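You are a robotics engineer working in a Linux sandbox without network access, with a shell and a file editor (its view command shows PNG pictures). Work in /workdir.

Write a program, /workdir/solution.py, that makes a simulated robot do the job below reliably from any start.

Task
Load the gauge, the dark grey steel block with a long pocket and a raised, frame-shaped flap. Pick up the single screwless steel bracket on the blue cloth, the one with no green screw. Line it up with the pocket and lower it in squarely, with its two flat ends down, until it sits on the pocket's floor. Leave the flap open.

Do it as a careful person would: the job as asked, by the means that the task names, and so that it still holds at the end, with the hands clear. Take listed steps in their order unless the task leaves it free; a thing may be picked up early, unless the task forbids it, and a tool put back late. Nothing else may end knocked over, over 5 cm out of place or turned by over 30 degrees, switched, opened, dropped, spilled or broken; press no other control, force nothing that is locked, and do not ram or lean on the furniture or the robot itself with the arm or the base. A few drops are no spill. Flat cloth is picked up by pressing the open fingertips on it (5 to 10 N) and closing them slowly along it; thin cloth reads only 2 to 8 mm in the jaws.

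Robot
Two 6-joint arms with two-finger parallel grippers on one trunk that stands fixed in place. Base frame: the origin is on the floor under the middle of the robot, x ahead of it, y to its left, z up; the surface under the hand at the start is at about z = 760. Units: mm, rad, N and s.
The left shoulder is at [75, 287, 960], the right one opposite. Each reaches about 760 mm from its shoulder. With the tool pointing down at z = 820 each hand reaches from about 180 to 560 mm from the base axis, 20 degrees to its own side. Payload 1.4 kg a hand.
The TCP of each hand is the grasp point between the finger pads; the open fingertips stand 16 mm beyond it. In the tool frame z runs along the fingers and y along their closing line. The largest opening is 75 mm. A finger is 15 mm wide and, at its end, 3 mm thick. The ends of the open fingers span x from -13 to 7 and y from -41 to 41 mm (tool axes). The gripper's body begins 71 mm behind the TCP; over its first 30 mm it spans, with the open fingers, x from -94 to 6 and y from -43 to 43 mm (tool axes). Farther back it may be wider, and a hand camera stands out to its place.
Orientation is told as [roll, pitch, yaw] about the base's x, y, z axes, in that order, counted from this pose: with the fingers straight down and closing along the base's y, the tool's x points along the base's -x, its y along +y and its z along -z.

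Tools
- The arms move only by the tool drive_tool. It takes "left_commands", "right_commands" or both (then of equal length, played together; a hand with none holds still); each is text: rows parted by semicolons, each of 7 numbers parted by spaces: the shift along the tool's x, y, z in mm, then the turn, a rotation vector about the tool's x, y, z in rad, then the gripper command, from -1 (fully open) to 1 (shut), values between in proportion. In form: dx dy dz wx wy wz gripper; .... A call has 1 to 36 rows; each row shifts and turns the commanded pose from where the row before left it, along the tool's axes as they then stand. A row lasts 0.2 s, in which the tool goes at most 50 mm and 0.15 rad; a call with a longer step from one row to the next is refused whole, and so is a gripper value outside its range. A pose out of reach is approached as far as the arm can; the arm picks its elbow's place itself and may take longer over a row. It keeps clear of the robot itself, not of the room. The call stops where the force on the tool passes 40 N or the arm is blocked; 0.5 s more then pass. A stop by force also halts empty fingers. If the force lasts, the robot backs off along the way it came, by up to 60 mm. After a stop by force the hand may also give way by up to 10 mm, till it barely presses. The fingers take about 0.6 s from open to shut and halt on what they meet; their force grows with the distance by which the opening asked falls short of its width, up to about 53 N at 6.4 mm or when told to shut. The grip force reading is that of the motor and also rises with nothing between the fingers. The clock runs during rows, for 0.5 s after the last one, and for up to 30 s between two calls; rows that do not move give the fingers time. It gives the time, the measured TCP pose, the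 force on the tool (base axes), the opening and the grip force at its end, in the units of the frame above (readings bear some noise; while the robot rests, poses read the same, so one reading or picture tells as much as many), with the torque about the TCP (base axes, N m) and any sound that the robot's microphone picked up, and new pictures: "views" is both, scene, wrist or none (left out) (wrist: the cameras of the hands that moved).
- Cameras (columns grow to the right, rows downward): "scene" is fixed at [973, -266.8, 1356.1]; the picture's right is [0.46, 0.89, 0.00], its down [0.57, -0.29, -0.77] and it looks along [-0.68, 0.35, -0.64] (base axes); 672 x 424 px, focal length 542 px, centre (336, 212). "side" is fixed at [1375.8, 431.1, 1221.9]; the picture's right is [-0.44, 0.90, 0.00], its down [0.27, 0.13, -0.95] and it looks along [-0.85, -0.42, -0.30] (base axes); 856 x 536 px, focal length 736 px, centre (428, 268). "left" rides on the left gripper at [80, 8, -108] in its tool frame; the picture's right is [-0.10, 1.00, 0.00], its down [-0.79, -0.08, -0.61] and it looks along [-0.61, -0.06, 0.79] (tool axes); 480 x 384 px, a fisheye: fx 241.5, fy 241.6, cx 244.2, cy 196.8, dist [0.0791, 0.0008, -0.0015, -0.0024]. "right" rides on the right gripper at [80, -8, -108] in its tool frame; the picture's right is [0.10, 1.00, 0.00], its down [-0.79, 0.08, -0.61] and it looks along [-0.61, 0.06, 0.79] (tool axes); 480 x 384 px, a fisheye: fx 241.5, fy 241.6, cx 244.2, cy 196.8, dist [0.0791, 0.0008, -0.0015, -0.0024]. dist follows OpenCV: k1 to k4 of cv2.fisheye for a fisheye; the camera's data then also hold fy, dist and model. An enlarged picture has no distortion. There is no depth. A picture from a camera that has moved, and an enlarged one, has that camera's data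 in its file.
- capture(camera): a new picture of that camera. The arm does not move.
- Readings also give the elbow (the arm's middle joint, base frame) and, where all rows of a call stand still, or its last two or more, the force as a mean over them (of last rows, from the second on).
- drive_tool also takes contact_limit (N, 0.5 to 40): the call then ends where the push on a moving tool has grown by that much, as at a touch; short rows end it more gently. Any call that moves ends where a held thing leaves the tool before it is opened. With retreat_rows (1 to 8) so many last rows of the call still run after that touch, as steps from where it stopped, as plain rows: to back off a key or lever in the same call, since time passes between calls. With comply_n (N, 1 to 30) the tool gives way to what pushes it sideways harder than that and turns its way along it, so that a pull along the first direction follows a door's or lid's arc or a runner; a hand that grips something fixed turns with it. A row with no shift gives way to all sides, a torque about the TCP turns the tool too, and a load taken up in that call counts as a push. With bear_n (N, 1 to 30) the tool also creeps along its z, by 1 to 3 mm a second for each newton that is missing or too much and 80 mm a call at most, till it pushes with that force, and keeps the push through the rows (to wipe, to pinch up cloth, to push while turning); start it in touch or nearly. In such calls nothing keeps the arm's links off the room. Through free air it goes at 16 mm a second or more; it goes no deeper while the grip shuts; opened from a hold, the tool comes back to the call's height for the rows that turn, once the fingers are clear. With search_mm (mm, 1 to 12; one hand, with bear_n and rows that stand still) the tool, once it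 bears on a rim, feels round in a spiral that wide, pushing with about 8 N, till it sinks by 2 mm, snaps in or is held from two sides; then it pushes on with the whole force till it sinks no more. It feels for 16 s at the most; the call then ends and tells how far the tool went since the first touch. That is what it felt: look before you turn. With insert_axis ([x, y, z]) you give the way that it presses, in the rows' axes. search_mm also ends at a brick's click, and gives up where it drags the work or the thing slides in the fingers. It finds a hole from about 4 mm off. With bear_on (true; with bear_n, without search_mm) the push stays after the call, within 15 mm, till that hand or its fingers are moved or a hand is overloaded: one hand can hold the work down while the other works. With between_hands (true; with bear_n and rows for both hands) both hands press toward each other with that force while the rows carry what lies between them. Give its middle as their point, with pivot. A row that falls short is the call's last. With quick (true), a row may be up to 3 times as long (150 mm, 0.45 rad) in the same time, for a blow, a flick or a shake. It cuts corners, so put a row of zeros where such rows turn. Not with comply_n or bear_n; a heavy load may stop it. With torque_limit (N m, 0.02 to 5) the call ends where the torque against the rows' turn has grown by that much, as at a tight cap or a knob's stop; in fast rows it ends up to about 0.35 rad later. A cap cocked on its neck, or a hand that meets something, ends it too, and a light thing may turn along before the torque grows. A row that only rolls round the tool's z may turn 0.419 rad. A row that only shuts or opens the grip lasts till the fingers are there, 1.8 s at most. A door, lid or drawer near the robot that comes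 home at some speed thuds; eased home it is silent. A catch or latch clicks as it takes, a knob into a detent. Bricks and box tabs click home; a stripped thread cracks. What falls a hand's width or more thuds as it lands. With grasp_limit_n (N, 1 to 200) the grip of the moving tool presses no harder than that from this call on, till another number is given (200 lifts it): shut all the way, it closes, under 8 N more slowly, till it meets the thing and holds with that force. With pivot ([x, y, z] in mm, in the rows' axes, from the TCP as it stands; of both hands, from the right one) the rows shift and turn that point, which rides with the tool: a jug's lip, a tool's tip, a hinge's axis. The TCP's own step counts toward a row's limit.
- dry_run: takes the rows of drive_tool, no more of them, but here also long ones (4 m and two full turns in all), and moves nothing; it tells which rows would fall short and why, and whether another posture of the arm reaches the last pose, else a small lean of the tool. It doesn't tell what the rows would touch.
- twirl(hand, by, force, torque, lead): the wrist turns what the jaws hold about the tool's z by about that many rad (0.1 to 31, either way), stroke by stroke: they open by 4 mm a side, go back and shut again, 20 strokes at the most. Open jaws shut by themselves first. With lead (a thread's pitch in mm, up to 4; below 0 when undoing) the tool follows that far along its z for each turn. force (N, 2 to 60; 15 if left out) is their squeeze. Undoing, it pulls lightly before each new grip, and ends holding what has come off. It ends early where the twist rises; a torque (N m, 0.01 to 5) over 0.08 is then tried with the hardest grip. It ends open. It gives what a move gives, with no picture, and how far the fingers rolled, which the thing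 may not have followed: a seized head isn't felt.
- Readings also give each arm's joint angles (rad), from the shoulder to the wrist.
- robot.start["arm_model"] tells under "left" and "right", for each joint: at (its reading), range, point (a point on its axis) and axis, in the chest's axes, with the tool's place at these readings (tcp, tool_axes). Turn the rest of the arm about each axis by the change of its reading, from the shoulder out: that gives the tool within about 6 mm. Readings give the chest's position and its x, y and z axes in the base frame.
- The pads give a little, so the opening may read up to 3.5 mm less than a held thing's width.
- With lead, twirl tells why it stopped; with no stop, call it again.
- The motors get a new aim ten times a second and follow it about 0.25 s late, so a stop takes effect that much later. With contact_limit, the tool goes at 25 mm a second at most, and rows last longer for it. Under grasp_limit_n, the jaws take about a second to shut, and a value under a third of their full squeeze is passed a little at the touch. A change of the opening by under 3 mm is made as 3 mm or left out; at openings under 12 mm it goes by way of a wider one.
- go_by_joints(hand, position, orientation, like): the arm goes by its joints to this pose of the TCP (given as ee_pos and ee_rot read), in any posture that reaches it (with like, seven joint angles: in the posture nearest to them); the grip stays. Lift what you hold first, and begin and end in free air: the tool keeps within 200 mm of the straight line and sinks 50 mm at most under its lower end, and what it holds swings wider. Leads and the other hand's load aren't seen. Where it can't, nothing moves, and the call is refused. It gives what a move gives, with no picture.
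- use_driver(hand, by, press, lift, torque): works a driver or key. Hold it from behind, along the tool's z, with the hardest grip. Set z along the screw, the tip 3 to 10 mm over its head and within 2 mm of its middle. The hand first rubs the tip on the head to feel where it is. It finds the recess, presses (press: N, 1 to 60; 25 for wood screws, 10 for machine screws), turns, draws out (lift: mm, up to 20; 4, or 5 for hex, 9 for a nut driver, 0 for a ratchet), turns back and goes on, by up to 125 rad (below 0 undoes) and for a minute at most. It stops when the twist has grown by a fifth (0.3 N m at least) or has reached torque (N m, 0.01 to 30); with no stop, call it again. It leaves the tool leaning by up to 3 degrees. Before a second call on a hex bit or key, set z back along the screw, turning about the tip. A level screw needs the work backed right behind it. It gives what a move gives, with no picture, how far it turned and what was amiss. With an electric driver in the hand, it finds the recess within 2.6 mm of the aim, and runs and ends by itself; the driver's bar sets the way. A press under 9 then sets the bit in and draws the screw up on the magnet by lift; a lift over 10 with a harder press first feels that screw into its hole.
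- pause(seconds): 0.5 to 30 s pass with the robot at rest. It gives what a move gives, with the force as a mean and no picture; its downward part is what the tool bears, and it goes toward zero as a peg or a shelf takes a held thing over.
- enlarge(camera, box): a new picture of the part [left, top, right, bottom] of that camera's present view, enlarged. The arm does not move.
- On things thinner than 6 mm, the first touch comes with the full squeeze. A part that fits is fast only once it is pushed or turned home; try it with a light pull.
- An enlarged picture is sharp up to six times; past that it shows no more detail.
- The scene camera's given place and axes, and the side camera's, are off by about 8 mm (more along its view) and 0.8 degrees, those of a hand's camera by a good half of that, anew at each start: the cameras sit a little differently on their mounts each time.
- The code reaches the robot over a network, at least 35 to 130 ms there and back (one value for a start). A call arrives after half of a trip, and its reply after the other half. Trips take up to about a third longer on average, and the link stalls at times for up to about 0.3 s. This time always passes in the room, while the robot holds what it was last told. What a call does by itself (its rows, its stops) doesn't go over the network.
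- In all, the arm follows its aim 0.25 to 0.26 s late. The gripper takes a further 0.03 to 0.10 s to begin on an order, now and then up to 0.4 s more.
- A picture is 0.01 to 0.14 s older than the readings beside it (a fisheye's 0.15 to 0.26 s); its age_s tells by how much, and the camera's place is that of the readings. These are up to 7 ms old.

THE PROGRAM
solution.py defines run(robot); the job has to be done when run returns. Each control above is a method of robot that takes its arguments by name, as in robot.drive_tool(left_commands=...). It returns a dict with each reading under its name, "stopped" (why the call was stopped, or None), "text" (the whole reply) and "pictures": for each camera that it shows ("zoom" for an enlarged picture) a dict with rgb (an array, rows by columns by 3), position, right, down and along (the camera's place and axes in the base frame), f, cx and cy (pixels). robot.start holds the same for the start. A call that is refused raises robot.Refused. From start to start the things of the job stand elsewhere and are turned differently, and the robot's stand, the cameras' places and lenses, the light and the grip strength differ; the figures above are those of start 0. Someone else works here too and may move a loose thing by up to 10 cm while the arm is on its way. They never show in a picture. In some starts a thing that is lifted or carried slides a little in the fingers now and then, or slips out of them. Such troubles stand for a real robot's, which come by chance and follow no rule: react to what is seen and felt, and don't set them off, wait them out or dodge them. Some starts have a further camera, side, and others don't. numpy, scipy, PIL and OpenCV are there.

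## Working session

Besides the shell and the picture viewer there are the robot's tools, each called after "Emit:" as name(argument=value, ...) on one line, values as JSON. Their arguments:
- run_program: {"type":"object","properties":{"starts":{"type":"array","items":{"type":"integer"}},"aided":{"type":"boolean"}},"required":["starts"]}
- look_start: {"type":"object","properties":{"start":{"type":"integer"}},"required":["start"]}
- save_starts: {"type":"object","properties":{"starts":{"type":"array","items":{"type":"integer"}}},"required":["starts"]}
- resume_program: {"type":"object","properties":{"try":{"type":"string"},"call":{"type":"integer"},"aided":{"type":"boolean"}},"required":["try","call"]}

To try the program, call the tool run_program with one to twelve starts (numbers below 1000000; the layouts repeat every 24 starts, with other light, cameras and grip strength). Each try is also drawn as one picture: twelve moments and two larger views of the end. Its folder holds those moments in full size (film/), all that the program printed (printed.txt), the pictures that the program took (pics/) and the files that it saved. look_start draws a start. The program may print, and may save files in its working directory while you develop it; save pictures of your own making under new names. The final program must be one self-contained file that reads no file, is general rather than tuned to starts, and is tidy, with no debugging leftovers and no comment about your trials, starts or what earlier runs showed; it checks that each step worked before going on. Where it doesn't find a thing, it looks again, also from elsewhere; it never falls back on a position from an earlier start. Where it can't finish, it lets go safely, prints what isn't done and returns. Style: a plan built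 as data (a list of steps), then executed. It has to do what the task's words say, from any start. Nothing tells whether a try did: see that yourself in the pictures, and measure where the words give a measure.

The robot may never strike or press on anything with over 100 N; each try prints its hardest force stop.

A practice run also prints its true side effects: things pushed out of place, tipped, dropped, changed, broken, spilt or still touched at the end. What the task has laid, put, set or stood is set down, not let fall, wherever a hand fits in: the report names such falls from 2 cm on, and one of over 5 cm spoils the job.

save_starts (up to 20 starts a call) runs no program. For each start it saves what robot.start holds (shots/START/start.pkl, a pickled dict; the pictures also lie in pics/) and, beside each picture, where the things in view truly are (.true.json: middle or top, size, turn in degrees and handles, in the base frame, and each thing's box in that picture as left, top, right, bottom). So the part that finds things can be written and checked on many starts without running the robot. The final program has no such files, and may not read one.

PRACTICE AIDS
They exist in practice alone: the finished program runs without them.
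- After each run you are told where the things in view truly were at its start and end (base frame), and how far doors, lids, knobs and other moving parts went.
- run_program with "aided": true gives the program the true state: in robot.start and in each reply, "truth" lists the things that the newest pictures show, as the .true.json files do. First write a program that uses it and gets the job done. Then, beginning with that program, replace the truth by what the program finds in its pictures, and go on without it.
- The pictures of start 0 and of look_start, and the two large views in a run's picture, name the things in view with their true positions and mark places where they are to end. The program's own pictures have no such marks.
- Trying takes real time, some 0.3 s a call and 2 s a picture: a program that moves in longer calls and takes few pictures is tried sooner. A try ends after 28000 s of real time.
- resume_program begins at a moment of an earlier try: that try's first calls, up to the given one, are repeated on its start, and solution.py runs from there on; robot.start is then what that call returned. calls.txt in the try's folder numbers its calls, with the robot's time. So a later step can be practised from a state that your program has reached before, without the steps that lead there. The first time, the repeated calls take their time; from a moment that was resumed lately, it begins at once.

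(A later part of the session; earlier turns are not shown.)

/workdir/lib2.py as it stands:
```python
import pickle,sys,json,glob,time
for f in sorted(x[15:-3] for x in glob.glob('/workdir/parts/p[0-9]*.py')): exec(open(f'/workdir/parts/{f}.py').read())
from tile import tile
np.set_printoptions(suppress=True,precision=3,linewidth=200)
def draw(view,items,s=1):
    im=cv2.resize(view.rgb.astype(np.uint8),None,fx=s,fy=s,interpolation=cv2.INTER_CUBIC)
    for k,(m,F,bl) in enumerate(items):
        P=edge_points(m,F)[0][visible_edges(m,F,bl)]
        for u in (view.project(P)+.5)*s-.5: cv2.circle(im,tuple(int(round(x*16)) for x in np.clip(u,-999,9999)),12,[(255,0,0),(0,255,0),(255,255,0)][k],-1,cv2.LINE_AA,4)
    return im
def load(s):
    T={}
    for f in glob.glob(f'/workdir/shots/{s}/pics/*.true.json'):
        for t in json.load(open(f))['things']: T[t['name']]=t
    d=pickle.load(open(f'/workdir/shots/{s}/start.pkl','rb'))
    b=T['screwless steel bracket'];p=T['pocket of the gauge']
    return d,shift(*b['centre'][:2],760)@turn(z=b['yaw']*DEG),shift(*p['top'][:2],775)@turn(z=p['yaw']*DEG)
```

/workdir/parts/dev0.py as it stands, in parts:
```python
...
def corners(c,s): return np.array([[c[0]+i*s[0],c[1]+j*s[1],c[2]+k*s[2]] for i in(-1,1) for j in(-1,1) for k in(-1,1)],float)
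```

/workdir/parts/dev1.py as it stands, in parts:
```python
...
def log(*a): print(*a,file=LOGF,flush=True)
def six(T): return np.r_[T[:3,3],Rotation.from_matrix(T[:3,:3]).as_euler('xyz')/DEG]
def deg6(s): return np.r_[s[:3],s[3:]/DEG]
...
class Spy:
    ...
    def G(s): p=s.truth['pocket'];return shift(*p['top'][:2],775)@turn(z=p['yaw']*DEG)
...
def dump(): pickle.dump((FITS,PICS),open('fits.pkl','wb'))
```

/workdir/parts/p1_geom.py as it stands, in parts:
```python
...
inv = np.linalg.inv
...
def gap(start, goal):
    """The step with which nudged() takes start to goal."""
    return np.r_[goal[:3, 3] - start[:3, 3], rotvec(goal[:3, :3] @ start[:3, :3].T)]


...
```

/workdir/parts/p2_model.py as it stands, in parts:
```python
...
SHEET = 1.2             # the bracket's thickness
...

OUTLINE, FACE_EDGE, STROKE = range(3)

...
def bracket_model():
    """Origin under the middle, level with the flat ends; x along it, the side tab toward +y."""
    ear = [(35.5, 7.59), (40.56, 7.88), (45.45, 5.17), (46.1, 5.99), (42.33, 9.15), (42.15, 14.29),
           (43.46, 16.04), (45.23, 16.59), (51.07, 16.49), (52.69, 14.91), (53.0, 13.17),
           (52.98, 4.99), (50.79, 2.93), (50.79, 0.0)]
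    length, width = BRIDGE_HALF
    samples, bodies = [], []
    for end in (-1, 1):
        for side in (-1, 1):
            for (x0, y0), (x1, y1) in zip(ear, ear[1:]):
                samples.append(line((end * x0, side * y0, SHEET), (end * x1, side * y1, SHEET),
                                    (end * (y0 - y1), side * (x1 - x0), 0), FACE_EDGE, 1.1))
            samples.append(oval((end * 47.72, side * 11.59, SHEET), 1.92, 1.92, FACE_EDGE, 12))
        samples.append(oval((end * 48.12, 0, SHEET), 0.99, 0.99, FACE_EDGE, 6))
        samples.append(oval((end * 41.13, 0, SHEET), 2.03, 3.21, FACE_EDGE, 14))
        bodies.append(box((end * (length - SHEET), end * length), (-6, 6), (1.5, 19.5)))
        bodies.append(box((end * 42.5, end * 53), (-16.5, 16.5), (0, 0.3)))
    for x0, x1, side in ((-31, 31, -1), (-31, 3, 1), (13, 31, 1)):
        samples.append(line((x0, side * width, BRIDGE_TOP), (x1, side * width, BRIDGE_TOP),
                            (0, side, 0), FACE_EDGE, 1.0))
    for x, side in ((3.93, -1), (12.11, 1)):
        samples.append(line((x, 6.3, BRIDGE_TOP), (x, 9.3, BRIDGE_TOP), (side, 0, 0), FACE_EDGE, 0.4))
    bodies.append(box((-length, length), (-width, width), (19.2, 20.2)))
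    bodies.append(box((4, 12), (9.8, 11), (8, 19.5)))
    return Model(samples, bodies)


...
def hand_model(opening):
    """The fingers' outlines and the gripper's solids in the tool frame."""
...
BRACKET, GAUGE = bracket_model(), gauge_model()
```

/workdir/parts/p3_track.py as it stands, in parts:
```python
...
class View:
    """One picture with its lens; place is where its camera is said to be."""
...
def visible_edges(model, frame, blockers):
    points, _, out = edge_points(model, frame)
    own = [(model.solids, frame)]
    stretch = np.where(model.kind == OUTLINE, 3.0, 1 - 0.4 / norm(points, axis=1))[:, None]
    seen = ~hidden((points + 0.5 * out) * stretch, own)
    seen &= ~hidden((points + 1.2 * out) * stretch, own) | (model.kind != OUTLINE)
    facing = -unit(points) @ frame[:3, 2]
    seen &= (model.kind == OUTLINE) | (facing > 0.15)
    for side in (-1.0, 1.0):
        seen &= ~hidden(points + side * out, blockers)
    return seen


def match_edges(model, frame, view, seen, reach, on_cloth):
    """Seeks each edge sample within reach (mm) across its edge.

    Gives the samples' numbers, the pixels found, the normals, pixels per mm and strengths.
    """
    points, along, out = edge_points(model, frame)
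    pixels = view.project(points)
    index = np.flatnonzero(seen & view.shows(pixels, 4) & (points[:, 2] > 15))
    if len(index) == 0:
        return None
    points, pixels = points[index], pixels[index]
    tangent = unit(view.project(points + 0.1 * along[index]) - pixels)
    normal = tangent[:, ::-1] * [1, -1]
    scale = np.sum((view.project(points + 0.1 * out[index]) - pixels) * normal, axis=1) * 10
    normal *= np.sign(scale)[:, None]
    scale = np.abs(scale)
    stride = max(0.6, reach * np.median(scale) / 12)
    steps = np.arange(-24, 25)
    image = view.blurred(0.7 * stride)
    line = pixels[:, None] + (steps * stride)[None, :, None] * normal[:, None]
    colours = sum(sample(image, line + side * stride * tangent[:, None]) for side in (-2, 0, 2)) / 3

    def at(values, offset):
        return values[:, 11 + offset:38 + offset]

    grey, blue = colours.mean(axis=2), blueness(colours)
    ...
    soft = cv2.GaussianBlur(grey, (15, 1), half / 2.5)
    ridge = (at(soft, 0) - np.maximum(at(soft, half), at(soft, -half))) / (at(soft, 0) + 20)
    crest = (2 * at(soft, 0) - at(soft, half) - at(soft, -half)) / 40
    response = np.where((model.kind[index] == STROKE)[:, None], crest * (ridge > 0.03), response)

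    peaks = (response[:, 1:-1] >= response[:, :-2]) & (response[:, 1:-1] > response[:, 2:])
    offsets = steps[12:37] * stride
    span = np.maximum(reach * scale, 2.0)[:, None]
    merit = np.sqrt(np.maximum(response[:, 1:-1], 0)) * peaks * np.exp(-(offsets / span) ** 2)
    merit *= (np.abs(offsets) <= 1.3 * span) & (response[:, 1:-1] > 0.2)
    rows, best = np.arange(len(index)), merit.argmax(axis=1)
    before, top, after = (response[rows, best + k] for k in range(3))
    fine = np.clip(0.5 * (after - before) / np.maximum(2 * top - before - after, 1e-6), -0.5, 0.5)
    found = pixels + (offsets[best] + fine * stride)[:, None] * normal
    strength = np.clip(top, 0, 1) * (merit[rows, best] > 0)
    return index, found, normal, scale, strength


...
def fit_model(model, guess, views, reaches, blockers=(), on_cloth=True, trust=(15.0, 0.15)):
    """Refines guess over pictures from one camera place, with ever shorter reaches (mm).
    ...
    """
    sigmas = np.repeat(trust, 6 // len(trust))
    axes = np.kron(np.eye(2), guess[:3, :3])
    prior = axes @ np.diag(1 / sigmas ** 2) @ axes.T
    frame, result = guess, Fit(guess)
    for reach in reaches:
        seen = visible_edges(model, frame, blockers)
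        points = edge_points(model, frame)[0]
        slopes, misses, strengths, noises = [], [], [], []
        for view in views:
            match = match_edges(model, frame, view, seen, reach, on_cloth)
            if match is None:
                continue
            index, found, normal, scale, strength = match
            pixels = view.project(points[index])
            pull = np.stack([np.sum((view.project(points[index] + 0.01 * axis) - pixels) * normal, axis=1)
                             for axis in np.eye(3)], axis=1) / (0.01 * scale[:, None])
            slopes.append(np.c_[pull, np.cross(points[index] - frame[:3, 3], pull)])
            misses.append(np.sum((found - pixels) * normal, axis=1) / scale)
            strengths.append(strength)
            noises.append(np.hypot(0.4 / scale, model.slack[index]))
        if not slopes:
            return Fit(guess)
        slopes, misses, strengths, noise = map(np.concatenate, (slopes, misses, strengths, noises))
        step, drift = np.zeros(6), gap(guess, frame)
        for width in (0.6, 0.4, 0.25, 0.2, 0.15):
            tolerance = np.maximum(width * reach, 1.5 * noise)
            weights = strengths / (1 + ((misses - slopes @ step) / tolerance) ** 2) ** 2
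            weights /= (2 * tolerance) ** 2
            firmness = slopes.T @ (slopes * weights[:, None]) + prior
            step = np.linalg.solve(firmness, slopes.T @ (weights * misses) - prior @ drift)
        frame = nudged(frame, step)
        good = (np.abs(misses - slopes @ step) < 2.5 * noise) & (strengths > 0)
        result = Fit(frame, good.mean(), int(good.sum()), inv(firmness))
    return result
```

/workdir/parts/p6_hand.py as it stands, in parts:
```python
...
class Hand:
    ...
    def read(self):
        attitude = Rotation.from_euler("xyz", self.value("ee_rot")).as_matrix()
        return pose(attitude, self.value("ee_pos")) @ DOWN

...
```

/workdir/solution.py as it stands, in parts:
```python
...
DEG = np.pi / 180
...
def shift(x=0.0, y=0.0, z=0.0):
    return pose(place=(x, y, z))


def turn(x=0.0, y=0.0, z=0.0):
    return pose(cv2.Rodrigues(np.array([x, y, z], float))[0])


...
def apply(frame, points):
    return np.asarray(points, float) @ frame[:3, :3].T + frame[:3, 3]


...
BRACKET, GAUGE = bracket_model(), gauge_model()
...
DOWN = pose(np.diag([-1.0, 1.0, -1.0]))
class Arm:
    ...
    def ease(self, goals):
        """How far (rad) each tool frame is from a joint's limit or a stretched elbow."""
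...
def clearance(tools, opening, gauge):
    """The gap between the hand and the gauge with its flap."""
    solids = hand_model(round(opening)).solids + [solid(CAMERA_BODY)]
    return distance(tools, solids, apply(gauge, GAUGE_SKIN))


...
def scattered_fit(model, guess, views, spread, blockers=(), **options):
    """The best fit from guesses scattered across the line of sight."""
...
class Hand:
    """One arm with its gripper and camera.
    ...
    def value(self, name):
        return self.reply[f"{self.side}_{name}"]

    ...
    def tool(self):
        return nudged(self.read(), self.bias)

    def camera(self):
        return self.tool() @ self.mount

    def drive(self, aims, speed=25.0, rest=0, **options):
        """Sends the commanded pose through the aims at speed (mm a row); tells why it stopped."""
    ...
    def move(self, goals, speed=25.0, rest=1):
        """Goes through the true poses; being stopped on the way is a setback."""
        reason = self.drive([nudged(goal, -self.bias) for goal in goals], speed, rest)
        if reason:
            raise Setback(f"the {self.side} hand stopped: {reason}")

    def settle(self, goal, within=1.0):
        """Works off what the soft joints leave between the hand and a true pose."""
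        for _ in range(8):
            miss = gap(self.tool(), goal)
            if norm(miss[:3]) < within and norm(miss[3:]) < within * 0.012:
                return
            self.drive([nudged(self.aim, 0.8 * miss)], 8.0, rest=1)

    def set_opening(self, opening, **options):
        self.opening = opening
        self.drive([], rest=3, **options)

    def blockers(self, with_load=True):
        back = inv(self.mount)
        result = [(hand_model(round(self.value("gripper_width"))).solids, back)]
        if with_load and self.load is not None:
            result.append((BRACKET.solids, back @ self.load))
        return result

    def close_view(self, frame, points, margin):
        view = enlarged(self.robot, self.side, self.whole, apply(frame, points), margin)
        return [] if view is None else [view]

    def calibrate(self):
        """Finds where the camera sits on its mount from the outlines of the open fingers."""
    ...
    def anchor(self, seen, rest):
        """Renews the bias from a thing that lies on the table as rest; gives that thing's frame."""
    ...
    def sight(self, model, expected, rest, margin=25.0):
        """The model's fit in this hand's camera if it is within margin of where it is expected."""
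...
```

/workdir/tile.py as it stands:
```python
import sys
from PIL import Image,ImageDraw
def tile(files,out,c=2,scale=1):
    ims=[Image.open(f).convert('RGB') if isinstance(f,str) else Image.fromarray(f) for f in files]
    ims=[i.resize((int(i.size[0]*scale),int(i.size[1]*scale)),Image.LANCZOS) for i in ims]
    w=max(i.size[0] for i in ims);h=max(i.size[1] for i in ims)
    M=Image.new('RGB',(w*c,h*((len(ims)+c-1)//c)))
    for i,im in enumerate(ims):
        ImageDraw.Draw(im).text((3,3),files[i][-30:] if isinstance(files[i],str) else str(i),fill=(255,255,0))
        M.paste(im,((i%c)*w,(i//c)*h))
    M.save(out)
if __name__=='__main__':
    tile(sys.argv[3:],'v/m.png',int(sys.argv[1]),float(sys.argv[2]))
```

View /workdir/v/m.png

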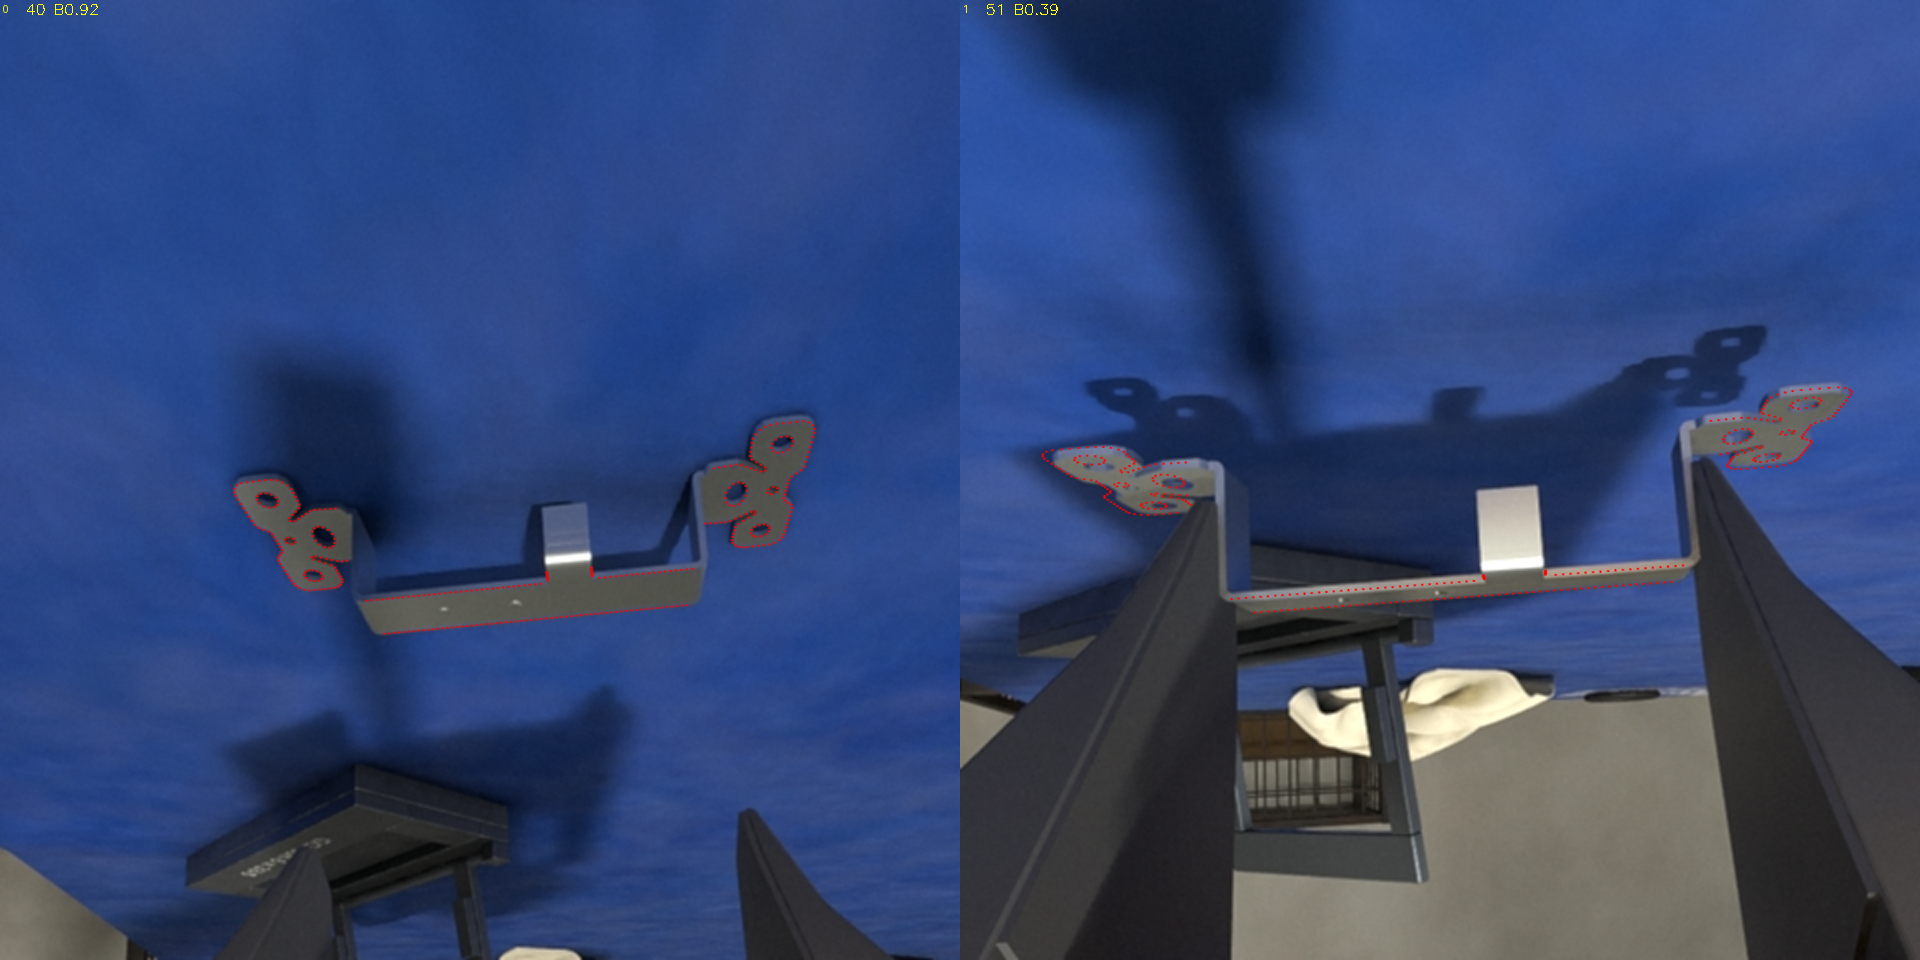

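```bash
cd /workdir && python3 - <<'EOF'
import re
p=open('parts/p2_model.py').read()
p=p.replace("OUTLINE, FACE_EDGE, STROKE = range(3)","OUTLINE, FACE_EDGE, HOLE, STROKE = range(4)")
p=p.replace("1.92, 1.92, FACE_EDGE","1.92, 1.92, HOLE").replace("0.99, 0.99, FACE_EDGE","0.99, 0.99, HOLE").replace("2.03, 3.21, FACE_EDGE","2.03, 3.21, HOLE")
open('parts/p2_model.py','w').write(p)
t=open('parts/p3_track.py').read()
t=t.replace('''    seen &= (model.kind == OUTLINE) | (facing > 0.15)
''','''    seen &= facing > np.choose(model.kind.astype(int), (-1, 0.03, 0.4, 0.15))
''')
t=t.replace('''    Gives the samples' numbers, the pixels found, the normals, pixels per mm and strengths.
''','''    Gives the samples' numbers, the pixels found, the normals, pixels per mm, strengths, and
    how wide the sheet's cut face shows: either of its borders may be the edge that is found.
''')
t=t.replace('''    stride = max(0.6, reach * np.median(scale) / 12)
''','''    wall = np.maximum(-SHEET * out[index] @ frame[:3, 2], 0) * (model.kind[index] == FACE_EDGE)
    stride = max(0.6, (reach + wall.max()) * np.median(scale) / 12)
''')
t=t.replace('''    merit = np.sqrt(np.maximum(response[:, 1:-1], 0)) * peaks * np.exp(-(offsets / span) ** 2)
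    merit *= (np.abs(offsets) <= 1.3 * span) & (response[:, 1:-1] > 0.2)
''','''    apart = np.minimum(np.abs(offsets), np.abs(offsets - (wall * scale)[:, None])) / span
    merit = np.sqrt(np.maximum(response[:, 1:-1], 0)) * peaks * np.exp(-apart ** 2)
    merit *= (apart <= 1.3) & (response[:, 1:-1] > 0.2)
''')
t=t.replace("    return index, found, normal, scale, strength\n","    return index, found, normal, scale, strength, wall\n")
t=t.replace("slopes, misses, strengths, noises = [], [], [], []","slopes, misses, strengths, noises, walls = [], [], [], [], []")
t=t.replace("index, found, normal, scale, strength = match","index, found, normal, scale, strength, wall = match")
t=t.replace("            strengths.append(strength)\n","            strengths.append(strength)\n            walls.append(wall)\n")
t=t.replace('''        slopes, misses, strengths, noise = map(np.concatenate, (slopes, misses, strengths, noises))
        step, drift = np.zeros(6), gap(guess, frame)
        for width in (0.6, 0.4, 0.25, 0.2, 0.15):
''','''        slopes, found, strengths, noise, walls = map(np.concatenate, (slopes, misses, strengths, noises, walls))
        step, drift = np.zeros(6), gap(guess, frame)
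        for width in (0.6, 0.4, 0.25, 0.2, 0.15):
            misses = found - walls * (found - slopes @ step > walls / 2)
''')
open('parts/p3_track.py','w').write(t)
EOF
cat > t8.py <<'EOF'
from lib2 import *
ims=[]
for d,ns in (('runs/008_start15',(14,18,40,44,47,49,51,53)),('runs/008_start16',range(36,60))):
    F,P=pickle.load(open(d+'/fits.pkl','rb'))
    for n in ns:
        if n not in F or 'B' not in F[n]: continue
        _,sh,fr,bl=F[n]['B'];v=[View(P[n])]
        w=66 if n>47 else 75 if n>30 else 30 if n<15 else 10
        bl=[(hand_model(w).solids,bl[0])]
        out=[]
        for oc in (True,False):
            f=fit_model(BRACKET,fr,v,(3,2,2,1.5,1.5,1,1,.7,.5),bl,on_cloth=oc,trust=(5,.5))
            out.append((round(f.share,2),f.count,np.r_[gap(np.eye(4),inv(fr)@f.frame)*[1,1,1,57.3,57.3,57.3]].round(2)))
        print(d,n,round(sh,2),out)
        if n in(44,51): ims.append(draw(v[0],[(BRACKET,f.frame,bl)],2))
tile(ims[:2],'v/m.png',2)
EOF
python3 t8.py
```

```text
runs/008_start15 14 0.94 [(np.float64(0.94), 323, array([ 0.03, -0.02, -0.04, -0.01, -0.02, -0.02])), (np.float64(0.97), 335, array([-0.  , -0.01, -0.01,  0.01, -0.01, -0.01]))]
runs/008_start15 18 0.94 [(np.float64(0.95), 172, array([ 0.01,  0.  , -0.01,  0.04, -0.01,  0.01])), (np.float64(0.97), 175, array([ 0.01,  0.  , -0.02,  0.05, -0.01,  0.01]))]
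runs/008_start15 40 0.92 [(np.float64(0.94), 374, array([ 0.  ,  0.01, -0.  , -0.25, -0.  ,  0.02])), (np.float64(0.98), 392, array([ 0.  ,  0.02,  0.  , -0.26, -0.01,  0.03]))]
runs/008_start15 44 0.55 [(np.float64(0.56), 225, array([ 0.06,  0.3 ,  0.14, -0.05, -0.06,  0.13])), (np.float64(0.65), 261, array([ 0.1 ,  0.23,  0.21, -0.37, -0.15,  0.22]))]
runs/008_start15 47 0.51 [(np.float64(0.59), 172, array([ 0.01,  0.04,  0.02, -0.02, -0.05,  0.16])), (np.float64(0.72), 212, array([-0.04, -0.62, -0.17, -0.05, -0.01, -0.03]))]
runs/008_start15 49 0.48 [(np.float64(0.57), 175, array([-0.06, -0.1 , -0.02, -0.04,  0.05, -0.14])), (np.float64(0.73), 222, array([-0.16, -1.17, -0.32, -0.04,  0.18, -0.76]))]
runs/008_start15 51 0.39 [(np.float64(0.81), 241, array([ 0.14, -1.92, -0.32,  1.41, -0.17,  1.49])), (np.float64(1.0), 295, array([ 0.14, -1.93, -0.31,  1.4 , -0.16,  1.48]))]
runs/008_start15 53 0.36 [(np.float64(0.79), 233, array([ 0.1 , -2.1 , -0.35,  1.55, -0.22,  1.52])), (np.float64(0.98), 290, array([ 0.11, -2.11, -0.34,  1.53, -0.21,  1.49]))]
runs/008_start16 40 0.98 [(np.float64(0.53), 189, array([ 0.01, -0.08, -0.04, -0.14,  0.01, -0.09])), (np.float64(0.7), 251, array([ 0.  , -0.05, -0.04, -0.11,  0.01, -0.07]))]
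runs/008_start16 45 0.92 [(np.float64(0.96), 382, array([-0.  , -0.02, -0.01, -0.12, -0.01,  0.  ])), (np.float64(0.99), 396, array([-0.  , -0.02, -0.01, -0.13, -0.01,  0.02]))]
runs/008_start16 52 0.58 [(np.float64(0.59), 235, array([ 0.06,  0.36,  0.19, -0.09, -0.1 ,  0.22])), (np.float64(0.68), 273, array([ 0.03, -0.41, -0.09, -0.34, -0.05,  0.08]))]
runs/008_start16 57 0.53 [(np.float64(0.55), 176, array([-0.05, -0.14, -0.04, -0.03,  0.06, -0.18])), (np.float64(0.75), 240, array([-0.09, -1.09, -0.32,  0.03,  0.11, -0.4 ]))]
runs/008_start16 59 0.38 [(np.float64(0.85), 253, array([ 0.  , -0.1 ,  0.03,  3.89,  0.04,  0.03])), (np.float64(0.76), 236, array([-0.3 , -1.48, -0.39, -2.26,  0.35, -1.2 ]))]
```

View /workdir/v/m.png

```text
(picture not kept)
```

```bash
cd /workdir && python3 - <<'EOF'
t=open('parts/p3_track.py').read()
t=t.replace('''        step, drift = np.zeros(6), gap(guess, frame)
        for width in (0.6, 0.4, 0.25, 0.2, 0.15):
            misses = found - walls * (found - slopes @ step > walls / 2)
            tolerance = np.maximum(width * reach, 1.5 * noise)
''','''        step, drift = np.zeros(6), gap(guess, frame)
        for width in (0.6, 0.4, 0.25, 0.2, 0.15):
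            coarse = width * reach > 0.2
            misses = found - walls * (0.5 if coarse else found - slopes @ step > walls / 2)
            tolerance = np.maximum(width * reach, 1.5 * noise + coarse * walls)
''')
t=t.replace('''        good = (np.abs(misses - slopes @ step) < 2.5 * noise) & (strengths > 0)
''','''        left = found - slopes @ step
        good = (np.minimum(np.abs(left), np.abs(left - walls)) < 2.5 * noise) & (strengths > 0)
''')
open('parts/p3_track.py','w').write(t)
EOF
sed -i 's/out.append((round(f.share,2)/out.append((float(round(f.share,2))/' t8.py; python3 t8.py | cut -c6-
```

```text
008_start15 14 0.94 [(0.94, 323, array([ 0.03, -0.02, -0.04, -0.01, -0.02, -0.02])), (0.98, 336, array([-0.01, -0.  , -0.  ,  0.02, -0.02, -0.  ]))]
008_start15 18 0.94 [(0.95, 172, array([ 0.01,  0.01, -0.01,  0.07, -0.01,  0.01])), (0.97, 175, array([ 0.02,  0.01, -0.02,  0.07, -0.02,  0.01]))]
008_start15 40 0.92 [(0.94, 375, array([ 0.  ,  0.02, -0.  , -0.25, -0.  ,  0.02])), (0.98, 393, array([ 0.  ,  0.02,  0.  , -0.26, -0.01,  0.03]))]
008_start15 44 0.55 [(0.89, 354, array([-0.03, -0.34,  0.49,  2.31, -0.03, -0.02])), (0.99, 396, array([-0.01, -0.34,  0.49,  2.32, -0.03, -0.  ]))]
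008_start15 47 0.51 [(0.86, 248, array([-0.1 , -1.31, -0.26,  6.05,  0.07, -0.36])), (1.0, 290, array([-0.1 , -1.38, -0.28,  6.05,  0.07, -0.36]))]
008_start15 49 0.48 [(0.84, 249, array([-0.18, -1.4 , -0.28,  6.06,  0.11, -0.46])), (0.99, 294, array([-0.17, -1.48, -0.31,  6.07,  0.1 , -0.44]))]
008_start15 51 0.39 [(0.81, 241, array([ 0.14, -1.92, -0.32,  1.41, -0.17,  1.49])), (1.0, 295, array([ 0.14, -1.94, -0.31,  1.4 , -0.16,  1.48]))]
008_start15 53 0.36 [(0.79, 233, array([ 0.1 , -2.1 , -0.35,  1.55, -0.22,  1.51])), (0.98, 290, array([ 0.11, -2.1 , -0.33,  1.54, -0.22,  1.52]))]
008_start16 40 0.98 [(0.53, 189, array([ 0.01, -0.07, -0.04, -0.13,  0.01, -0.09])), (0.71, 253, array([ 0.01, -0.05, -0.04, -0.11,  0.  , -0.07]))]
008_start16 45 0.92 [(0.96, 382, array([-0.  , -0.01, -0.01, -0.12, -0.01,  0.  ])), (0.99, 396, array([-0.  , -0.02, -0.01, -0.13, -0.01,  0.02]))]
008_start16 52 0.58 [(0.89, 355, array([-0.02, -0.56,  0.36,  2.33, -0.02, -0.  ])), (1.0, 399, array([-0.02, -0.56,  0.36,  2.32, -0.02,  0.02]))]
008_start16 57 0.53 [(0.82, 245, array([-0.08, -1.32, -0.32,  5.94,  0.13, -0.45])), (0.99, 294, array([-0.08, -1.32, -0.32,  5.96,  0.13, -0.43]))]
008_start16 59 0.38 [(0.85, 252, array([ 0.  , -0.1 ,  0.03,  3.89,  0.04,  0.04])), (1.0, 295, array([ 0.01, -0.12,  0.02,  3.88,  0.04,  0.04]))]
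```

```bash
cd /workdir && cat > parts/x3.py <<'EOF'
def grip(kind,lean,side=0,depth=8):
    R=turn(x=side*DEG)@turn(z=0 if kind=='A' else np.pi/2)@DOWN@turn(y=-lean*DEG)
    tips=apply(R,[[6,0,16],[-5.5,0,16]])
    if kind=='L': return shift(*(-tips.mean(0)[:2]),6-tips[:,2].min())@R
    return shift(0,0,19.8)@R@shift(z=depth-16)
def run(robot):
    robot=Spy(robot)
    try: go(robot)
    finally: dump()
def go(robot):
    h=Hand(robot,'right');o=Hand(robot,'left');o.move([shift(280,380,1000)@DOWN])
    log('cal',h.calibrate(),six(h.mount))
    B=robot.B();G=robot.G()
    kind,lean=('A',15) if B[0,3]<380 else ('L',40)
    best=None
    for f in (0,1):
        for k in (0,1):
            g=shift(-14 if kind=='A' else 0)@turn(z=f*np.pi)@grip(kind,lean)
            S=G@shift(z=-6)@turn(z=k*np.pi)
            e=h.arm.ease(np.array([B@g,S@g])).min();c=clearance(S@g,20 if kind=='A' else 75,G)[0]
            if c>2 and (best is None or e>best[0]): best=(e,g,k)
    _,g,k=best
    h.opening=30 if kind=='A' else 75
    h.move([shift(z=120)@B@g,shift(z=60)@B@g],rest=2)
    for up in(22,0):
        fit=h.sight(BRACKET,B,np.eye(4));B=h.anchor(fit.frame,np.eye(4))
        log(robot.n,'sight',round(fit.share,2),six(B),'bias',deg6(h.bias))
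        h.move([shift(z=up+3)@B@g],8);h.settle(shift(z=up)@B@g)
    def inhand(tag,guess,**kw):
        v=h.close_view(inv(h.mount)@guess,BRACKET.corners,8)
        f=scattered_fit(BRACKET,inv(h.mount)@guess,v,4,h.blockers(False),trust=(5,.5),**kw)
        f=fit_model(BRACKET,f.frame,v,(1,.7,.5),h.blockers(False),**kw)
        L=h.mount@f.frame
        log(robot.n,tag,round(f.share,2),f.count,six(g@L),'w',h.value('gripper_width'),h.value('grip_force'))
        return L
    h.set_opening(0,grasp_limit_n=200)
    h.move([shift(z=25)@B@g],8)
    h.load=inhand('up',inv(g))
    flip=turn(z=k*np.pi)
    h.move([shift(z=125)@B@g,shift(z=109)@G@flip@inv(h.load)],rest=2)
    for up in (50,20,10):
        fit=h.sight(GAUGE,G,shift(z=15));G=h.anchor(fit.frame,shift(z=15))
        log(robot.n,'G',round(fit.share,2),fit.count,six(G),'bias',deg6(h.bias))
        T=G@shift(0,-2,up)@flip@inv(h.load)
        h.move([shift(z=3)@T],8);h.settle(T,1.5)
    S={'G':G}
    def look(tag):
        guess=inv(h.camera())@S['G']
        v=h.close_view(guess,GAUGE.corners[GAUGE.corners[:,2]<10],8)
        fg=fit_model(GAUGE,guess,v,(4,3,2,1.5,1,.7,.5),h.blockers())
        fb=fit_model(BRACKET,inv(h.mount)@h.load,v,(2,1.5,1,.7,.5),h.blockers(False),on_cloth=False,trust=(2,.05))
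        S['G']=h.anchor(fg.frame,shift(z=15));h.load=h.mount@fb.frame
        rel=inv(fg.frame)@fb.frame@flip
        log(robot.n,tag.ljust(8),'G%.2f B%.2f'%(fg.share,fb.share),six(rel),'slip',six(g@h.load),'F',G[:3,:3].T@h.value('force'),robot.truth['screwless']['foot_top_z'])
        return rel
    def P(x,y,z,r,p,w): return shift(x,y,z)@turn(z=w*DEG)@turn(y=p*DEG)@turn(x=r*DEG)
    e=1 if (inv(G)@h.camera())[0,3]>0 else -1   # low end
    start=P(-4*e,4,7,6,2*e,-1*e)
    for i in range(2):
        h.settle(S['G']@start@flip@inv(h.load));rel=look('hover')
    base=h.aim@h.load@flip@inv(rel);tool=flip@inv(h.load)
    for tag,p in (('down',P(-4*e,4,1,6,2*e,-e)),('down',P(-4*e,4,-4,6,2*e,-e)),('down',P(-4*e,4,-8,6,2*e,-e)),('slide',P(0,0,-8,6,2*e,-e)),('slide',P(4*e,-4,-8,6,2*e,-e)),('slide',P(8*e,-8,-9,6,2*e,-e)),('slide',P(12*e,-12,-10,5,1*e,-e)),
                  ('flat',P(12*e,-12,-13,2,0,0)),('flat',P(10*e,-10,-16,-1,-e,e)),('relax',P(0,0,-14,0,0,0)),('relax',P(0,0,-6,0,0,0))):
        r=h.drive([base@p@tool],2,rest=1)
        if r: log(r)
        rel=look(tag)
    h.set_opening(22 if kind=='A' else 75);look('open')
    h.move([shift(z=20)@h.tool(),shift(z=100)@G@shift(y=-15)@inv(G)@h.tool()],8)
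EOF
cat parts/p[1-6]*.py parts/dev1.py parts/x3.py > solution.py
```

```text
(no output)
```

Emit:
run_program(starts=[13,8,1], aided=true)

```text
start 13: the program ran to its end; ended at 60 s after 55 calls; force stops 0; side effects: none; picture: runs/010_start13/film.png
truly, at the start (base frame, mm): screwless steel bracket middle [372.0, 92.0, 770.0], turned 62.0 degrees; pocket of the gauge top [389.0, -151.0, 769.0], turned -172.0 degrees; flap of the gauge middle [394.0, -184.0, 821.0], turned to 100.0 degrees (shut 0.0, open 100.0); steel pocket gauge middle [388.0, -147.0, 772.0], turned -172.0 degrees; brown liner paper middle [420.0, 400.0, 760.0], its own corners [[556.0, 239.0, 760.0], [533.0, 579.0, 760.0], [283.0, 561.0, 760.0], [307.0, 222.0, 760.0]], 100% lying open
truly, at the end (base frame, mm): screwless steel bracket middle [396.0, -150.0, 784.0], turned 8.0 degrees; pocket of the gauge top [389.0, -151.0, 769.0], turned -172.0 degrees; flap of the gauge middle [394.0, -184.0, 821.0], turned to 100.0 degrees (shut 0.0, open 100.0); steel pocket gauge middle [388.0, -147.0, 772.0], turned -172.0 degrees; brown liner paper middle [420.0, 400.0, 760.0], its own corners [[556.0, 239.0, 760.0], [533.0, 579.0, 760.0], [283.0, 561.0, 760.0], [307.0, 222.0, 760.0]], 100% lying open
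truly, parts that move: flap of the gauge turns from 0 (shut) to 100 (open) degrees: 100 at the start, 100 to 100 on the way, 100 at the end

start 8: the program ran to its end; ended at 77 s after 69 calls; force stops 0; side effects: none; picture: runs/010_start8/film.png
truly, at the start (base frame, mm): screwless steel bracket middle [325.0, 100.0, 770.0], turned 90.0 degrees; pocket of the gauge top [424.0, -80.0, 769.0], turned 56.0 degrees; flap of the gauge middle [396.0, -61.0, 821.0], turned to 100.0 degrees (shut 0.0, open 100.0); steel pocket gauge middle [427.0, -82.0, 772.0], turned 56.0 degrees; brown liner paper middle [470.0, 400.0, 760.0], its own corners [[606.0, 239.0, 760.0], [583.0, 579.0, 760.0], [333.0, 561.0, 760.0], [357.0, 222.0, 760.0]], 100% lying open
truly, at the end (base frame, mm): screwless steel bracket middle [425.0, -78.0, 783.0], turned 56.0 degrees; pocket of the gauge top [424.0, -80.0, 769.0], turned 56.0 degrees; flap of the gauge middle [396.0, -61.0, 821.0], turned to 100.0 degrees (shut 0.0, open 100.0); steel pocket gauge middle [427.0, -82.0, 772.0], turned 56.0 degrees; brown liner paper middle [470.0, 400.0, 760.0], its own corners [[606.0, 239.0, 760.0], [583.0, 579.0, 760.0], [333.0, 561.0, 760.0], [357.0, 222.0, 760.0]], 100% lying open
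truly, parts that move: flap of the gauge turns from 0 (shut) to 100 (open) degrees: 100 at the start, 100 to 100 on the way, 100 at the end

start 1: the program ran to its end; ended at 79 s after 71 calls; force stops 0; side effects: none; picture: runs/010_start1/film.png
truly, at the start (base frame, mm): screwless steel bracket middle [426.0, 110.0, 770.0], turned 98.0 degrees; pocket of the gauge top [638.0, -71.0, 769.0], turned -69.0 degrees; brown liner paper middle [420.0, 450.0, 760.0], its own corners [[557.0, 289.0, 760.0], [533.0, 628.0, 760.0], [283.0, 611.0, 760.0], [307.0, 272.0, 760.0]], 100% lying open; steel pocket gauge middle [634.0, -72.0, 772.0], turned -69.0 degrees; flap of the gauge middle [670.0, -59.0, 821.0], turned to 100.0 degrees (shut 0.0, open 100.0)
truly, at the end (base frame, mm): screwless steel bracket middle [637.0, -71.0, 786.0], turned 111.0 degrees; pocket of the gauge top [638.0, -71.0, 769.0], turned -69.0 degrees; flap of the gauge middle [669.0, -59.0, 821.0], turned to 100.0 degrees (shut 0.0, open 100.0); steel pocket gauge middle [634.0, -73.0, 772.0], turned -69.0 degrees; brown liner paper middle [420.0, 450.0, 760.0], its own corners [[557.0, 289.0, 760.0], [533.0, 628.0, 760.0], [283.0, 611.0, 760.0], [307.0, 272.0, 760.0]], 100% lying open; cream rag middle [540.0, -493.0, 777.0], its own corners [[533.0, -516.0, 761.0], [449.0, -507.0, 779.0], [533.0, -364.0, 761.0], [624.0, -503.0, 761.0]], 35% lying open
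truly, parts that move: flap of the gauge turns from 0 (shut) to 100 (open) degrees: 100 at the start, 100 to 100 on the way, 100 at the end
```

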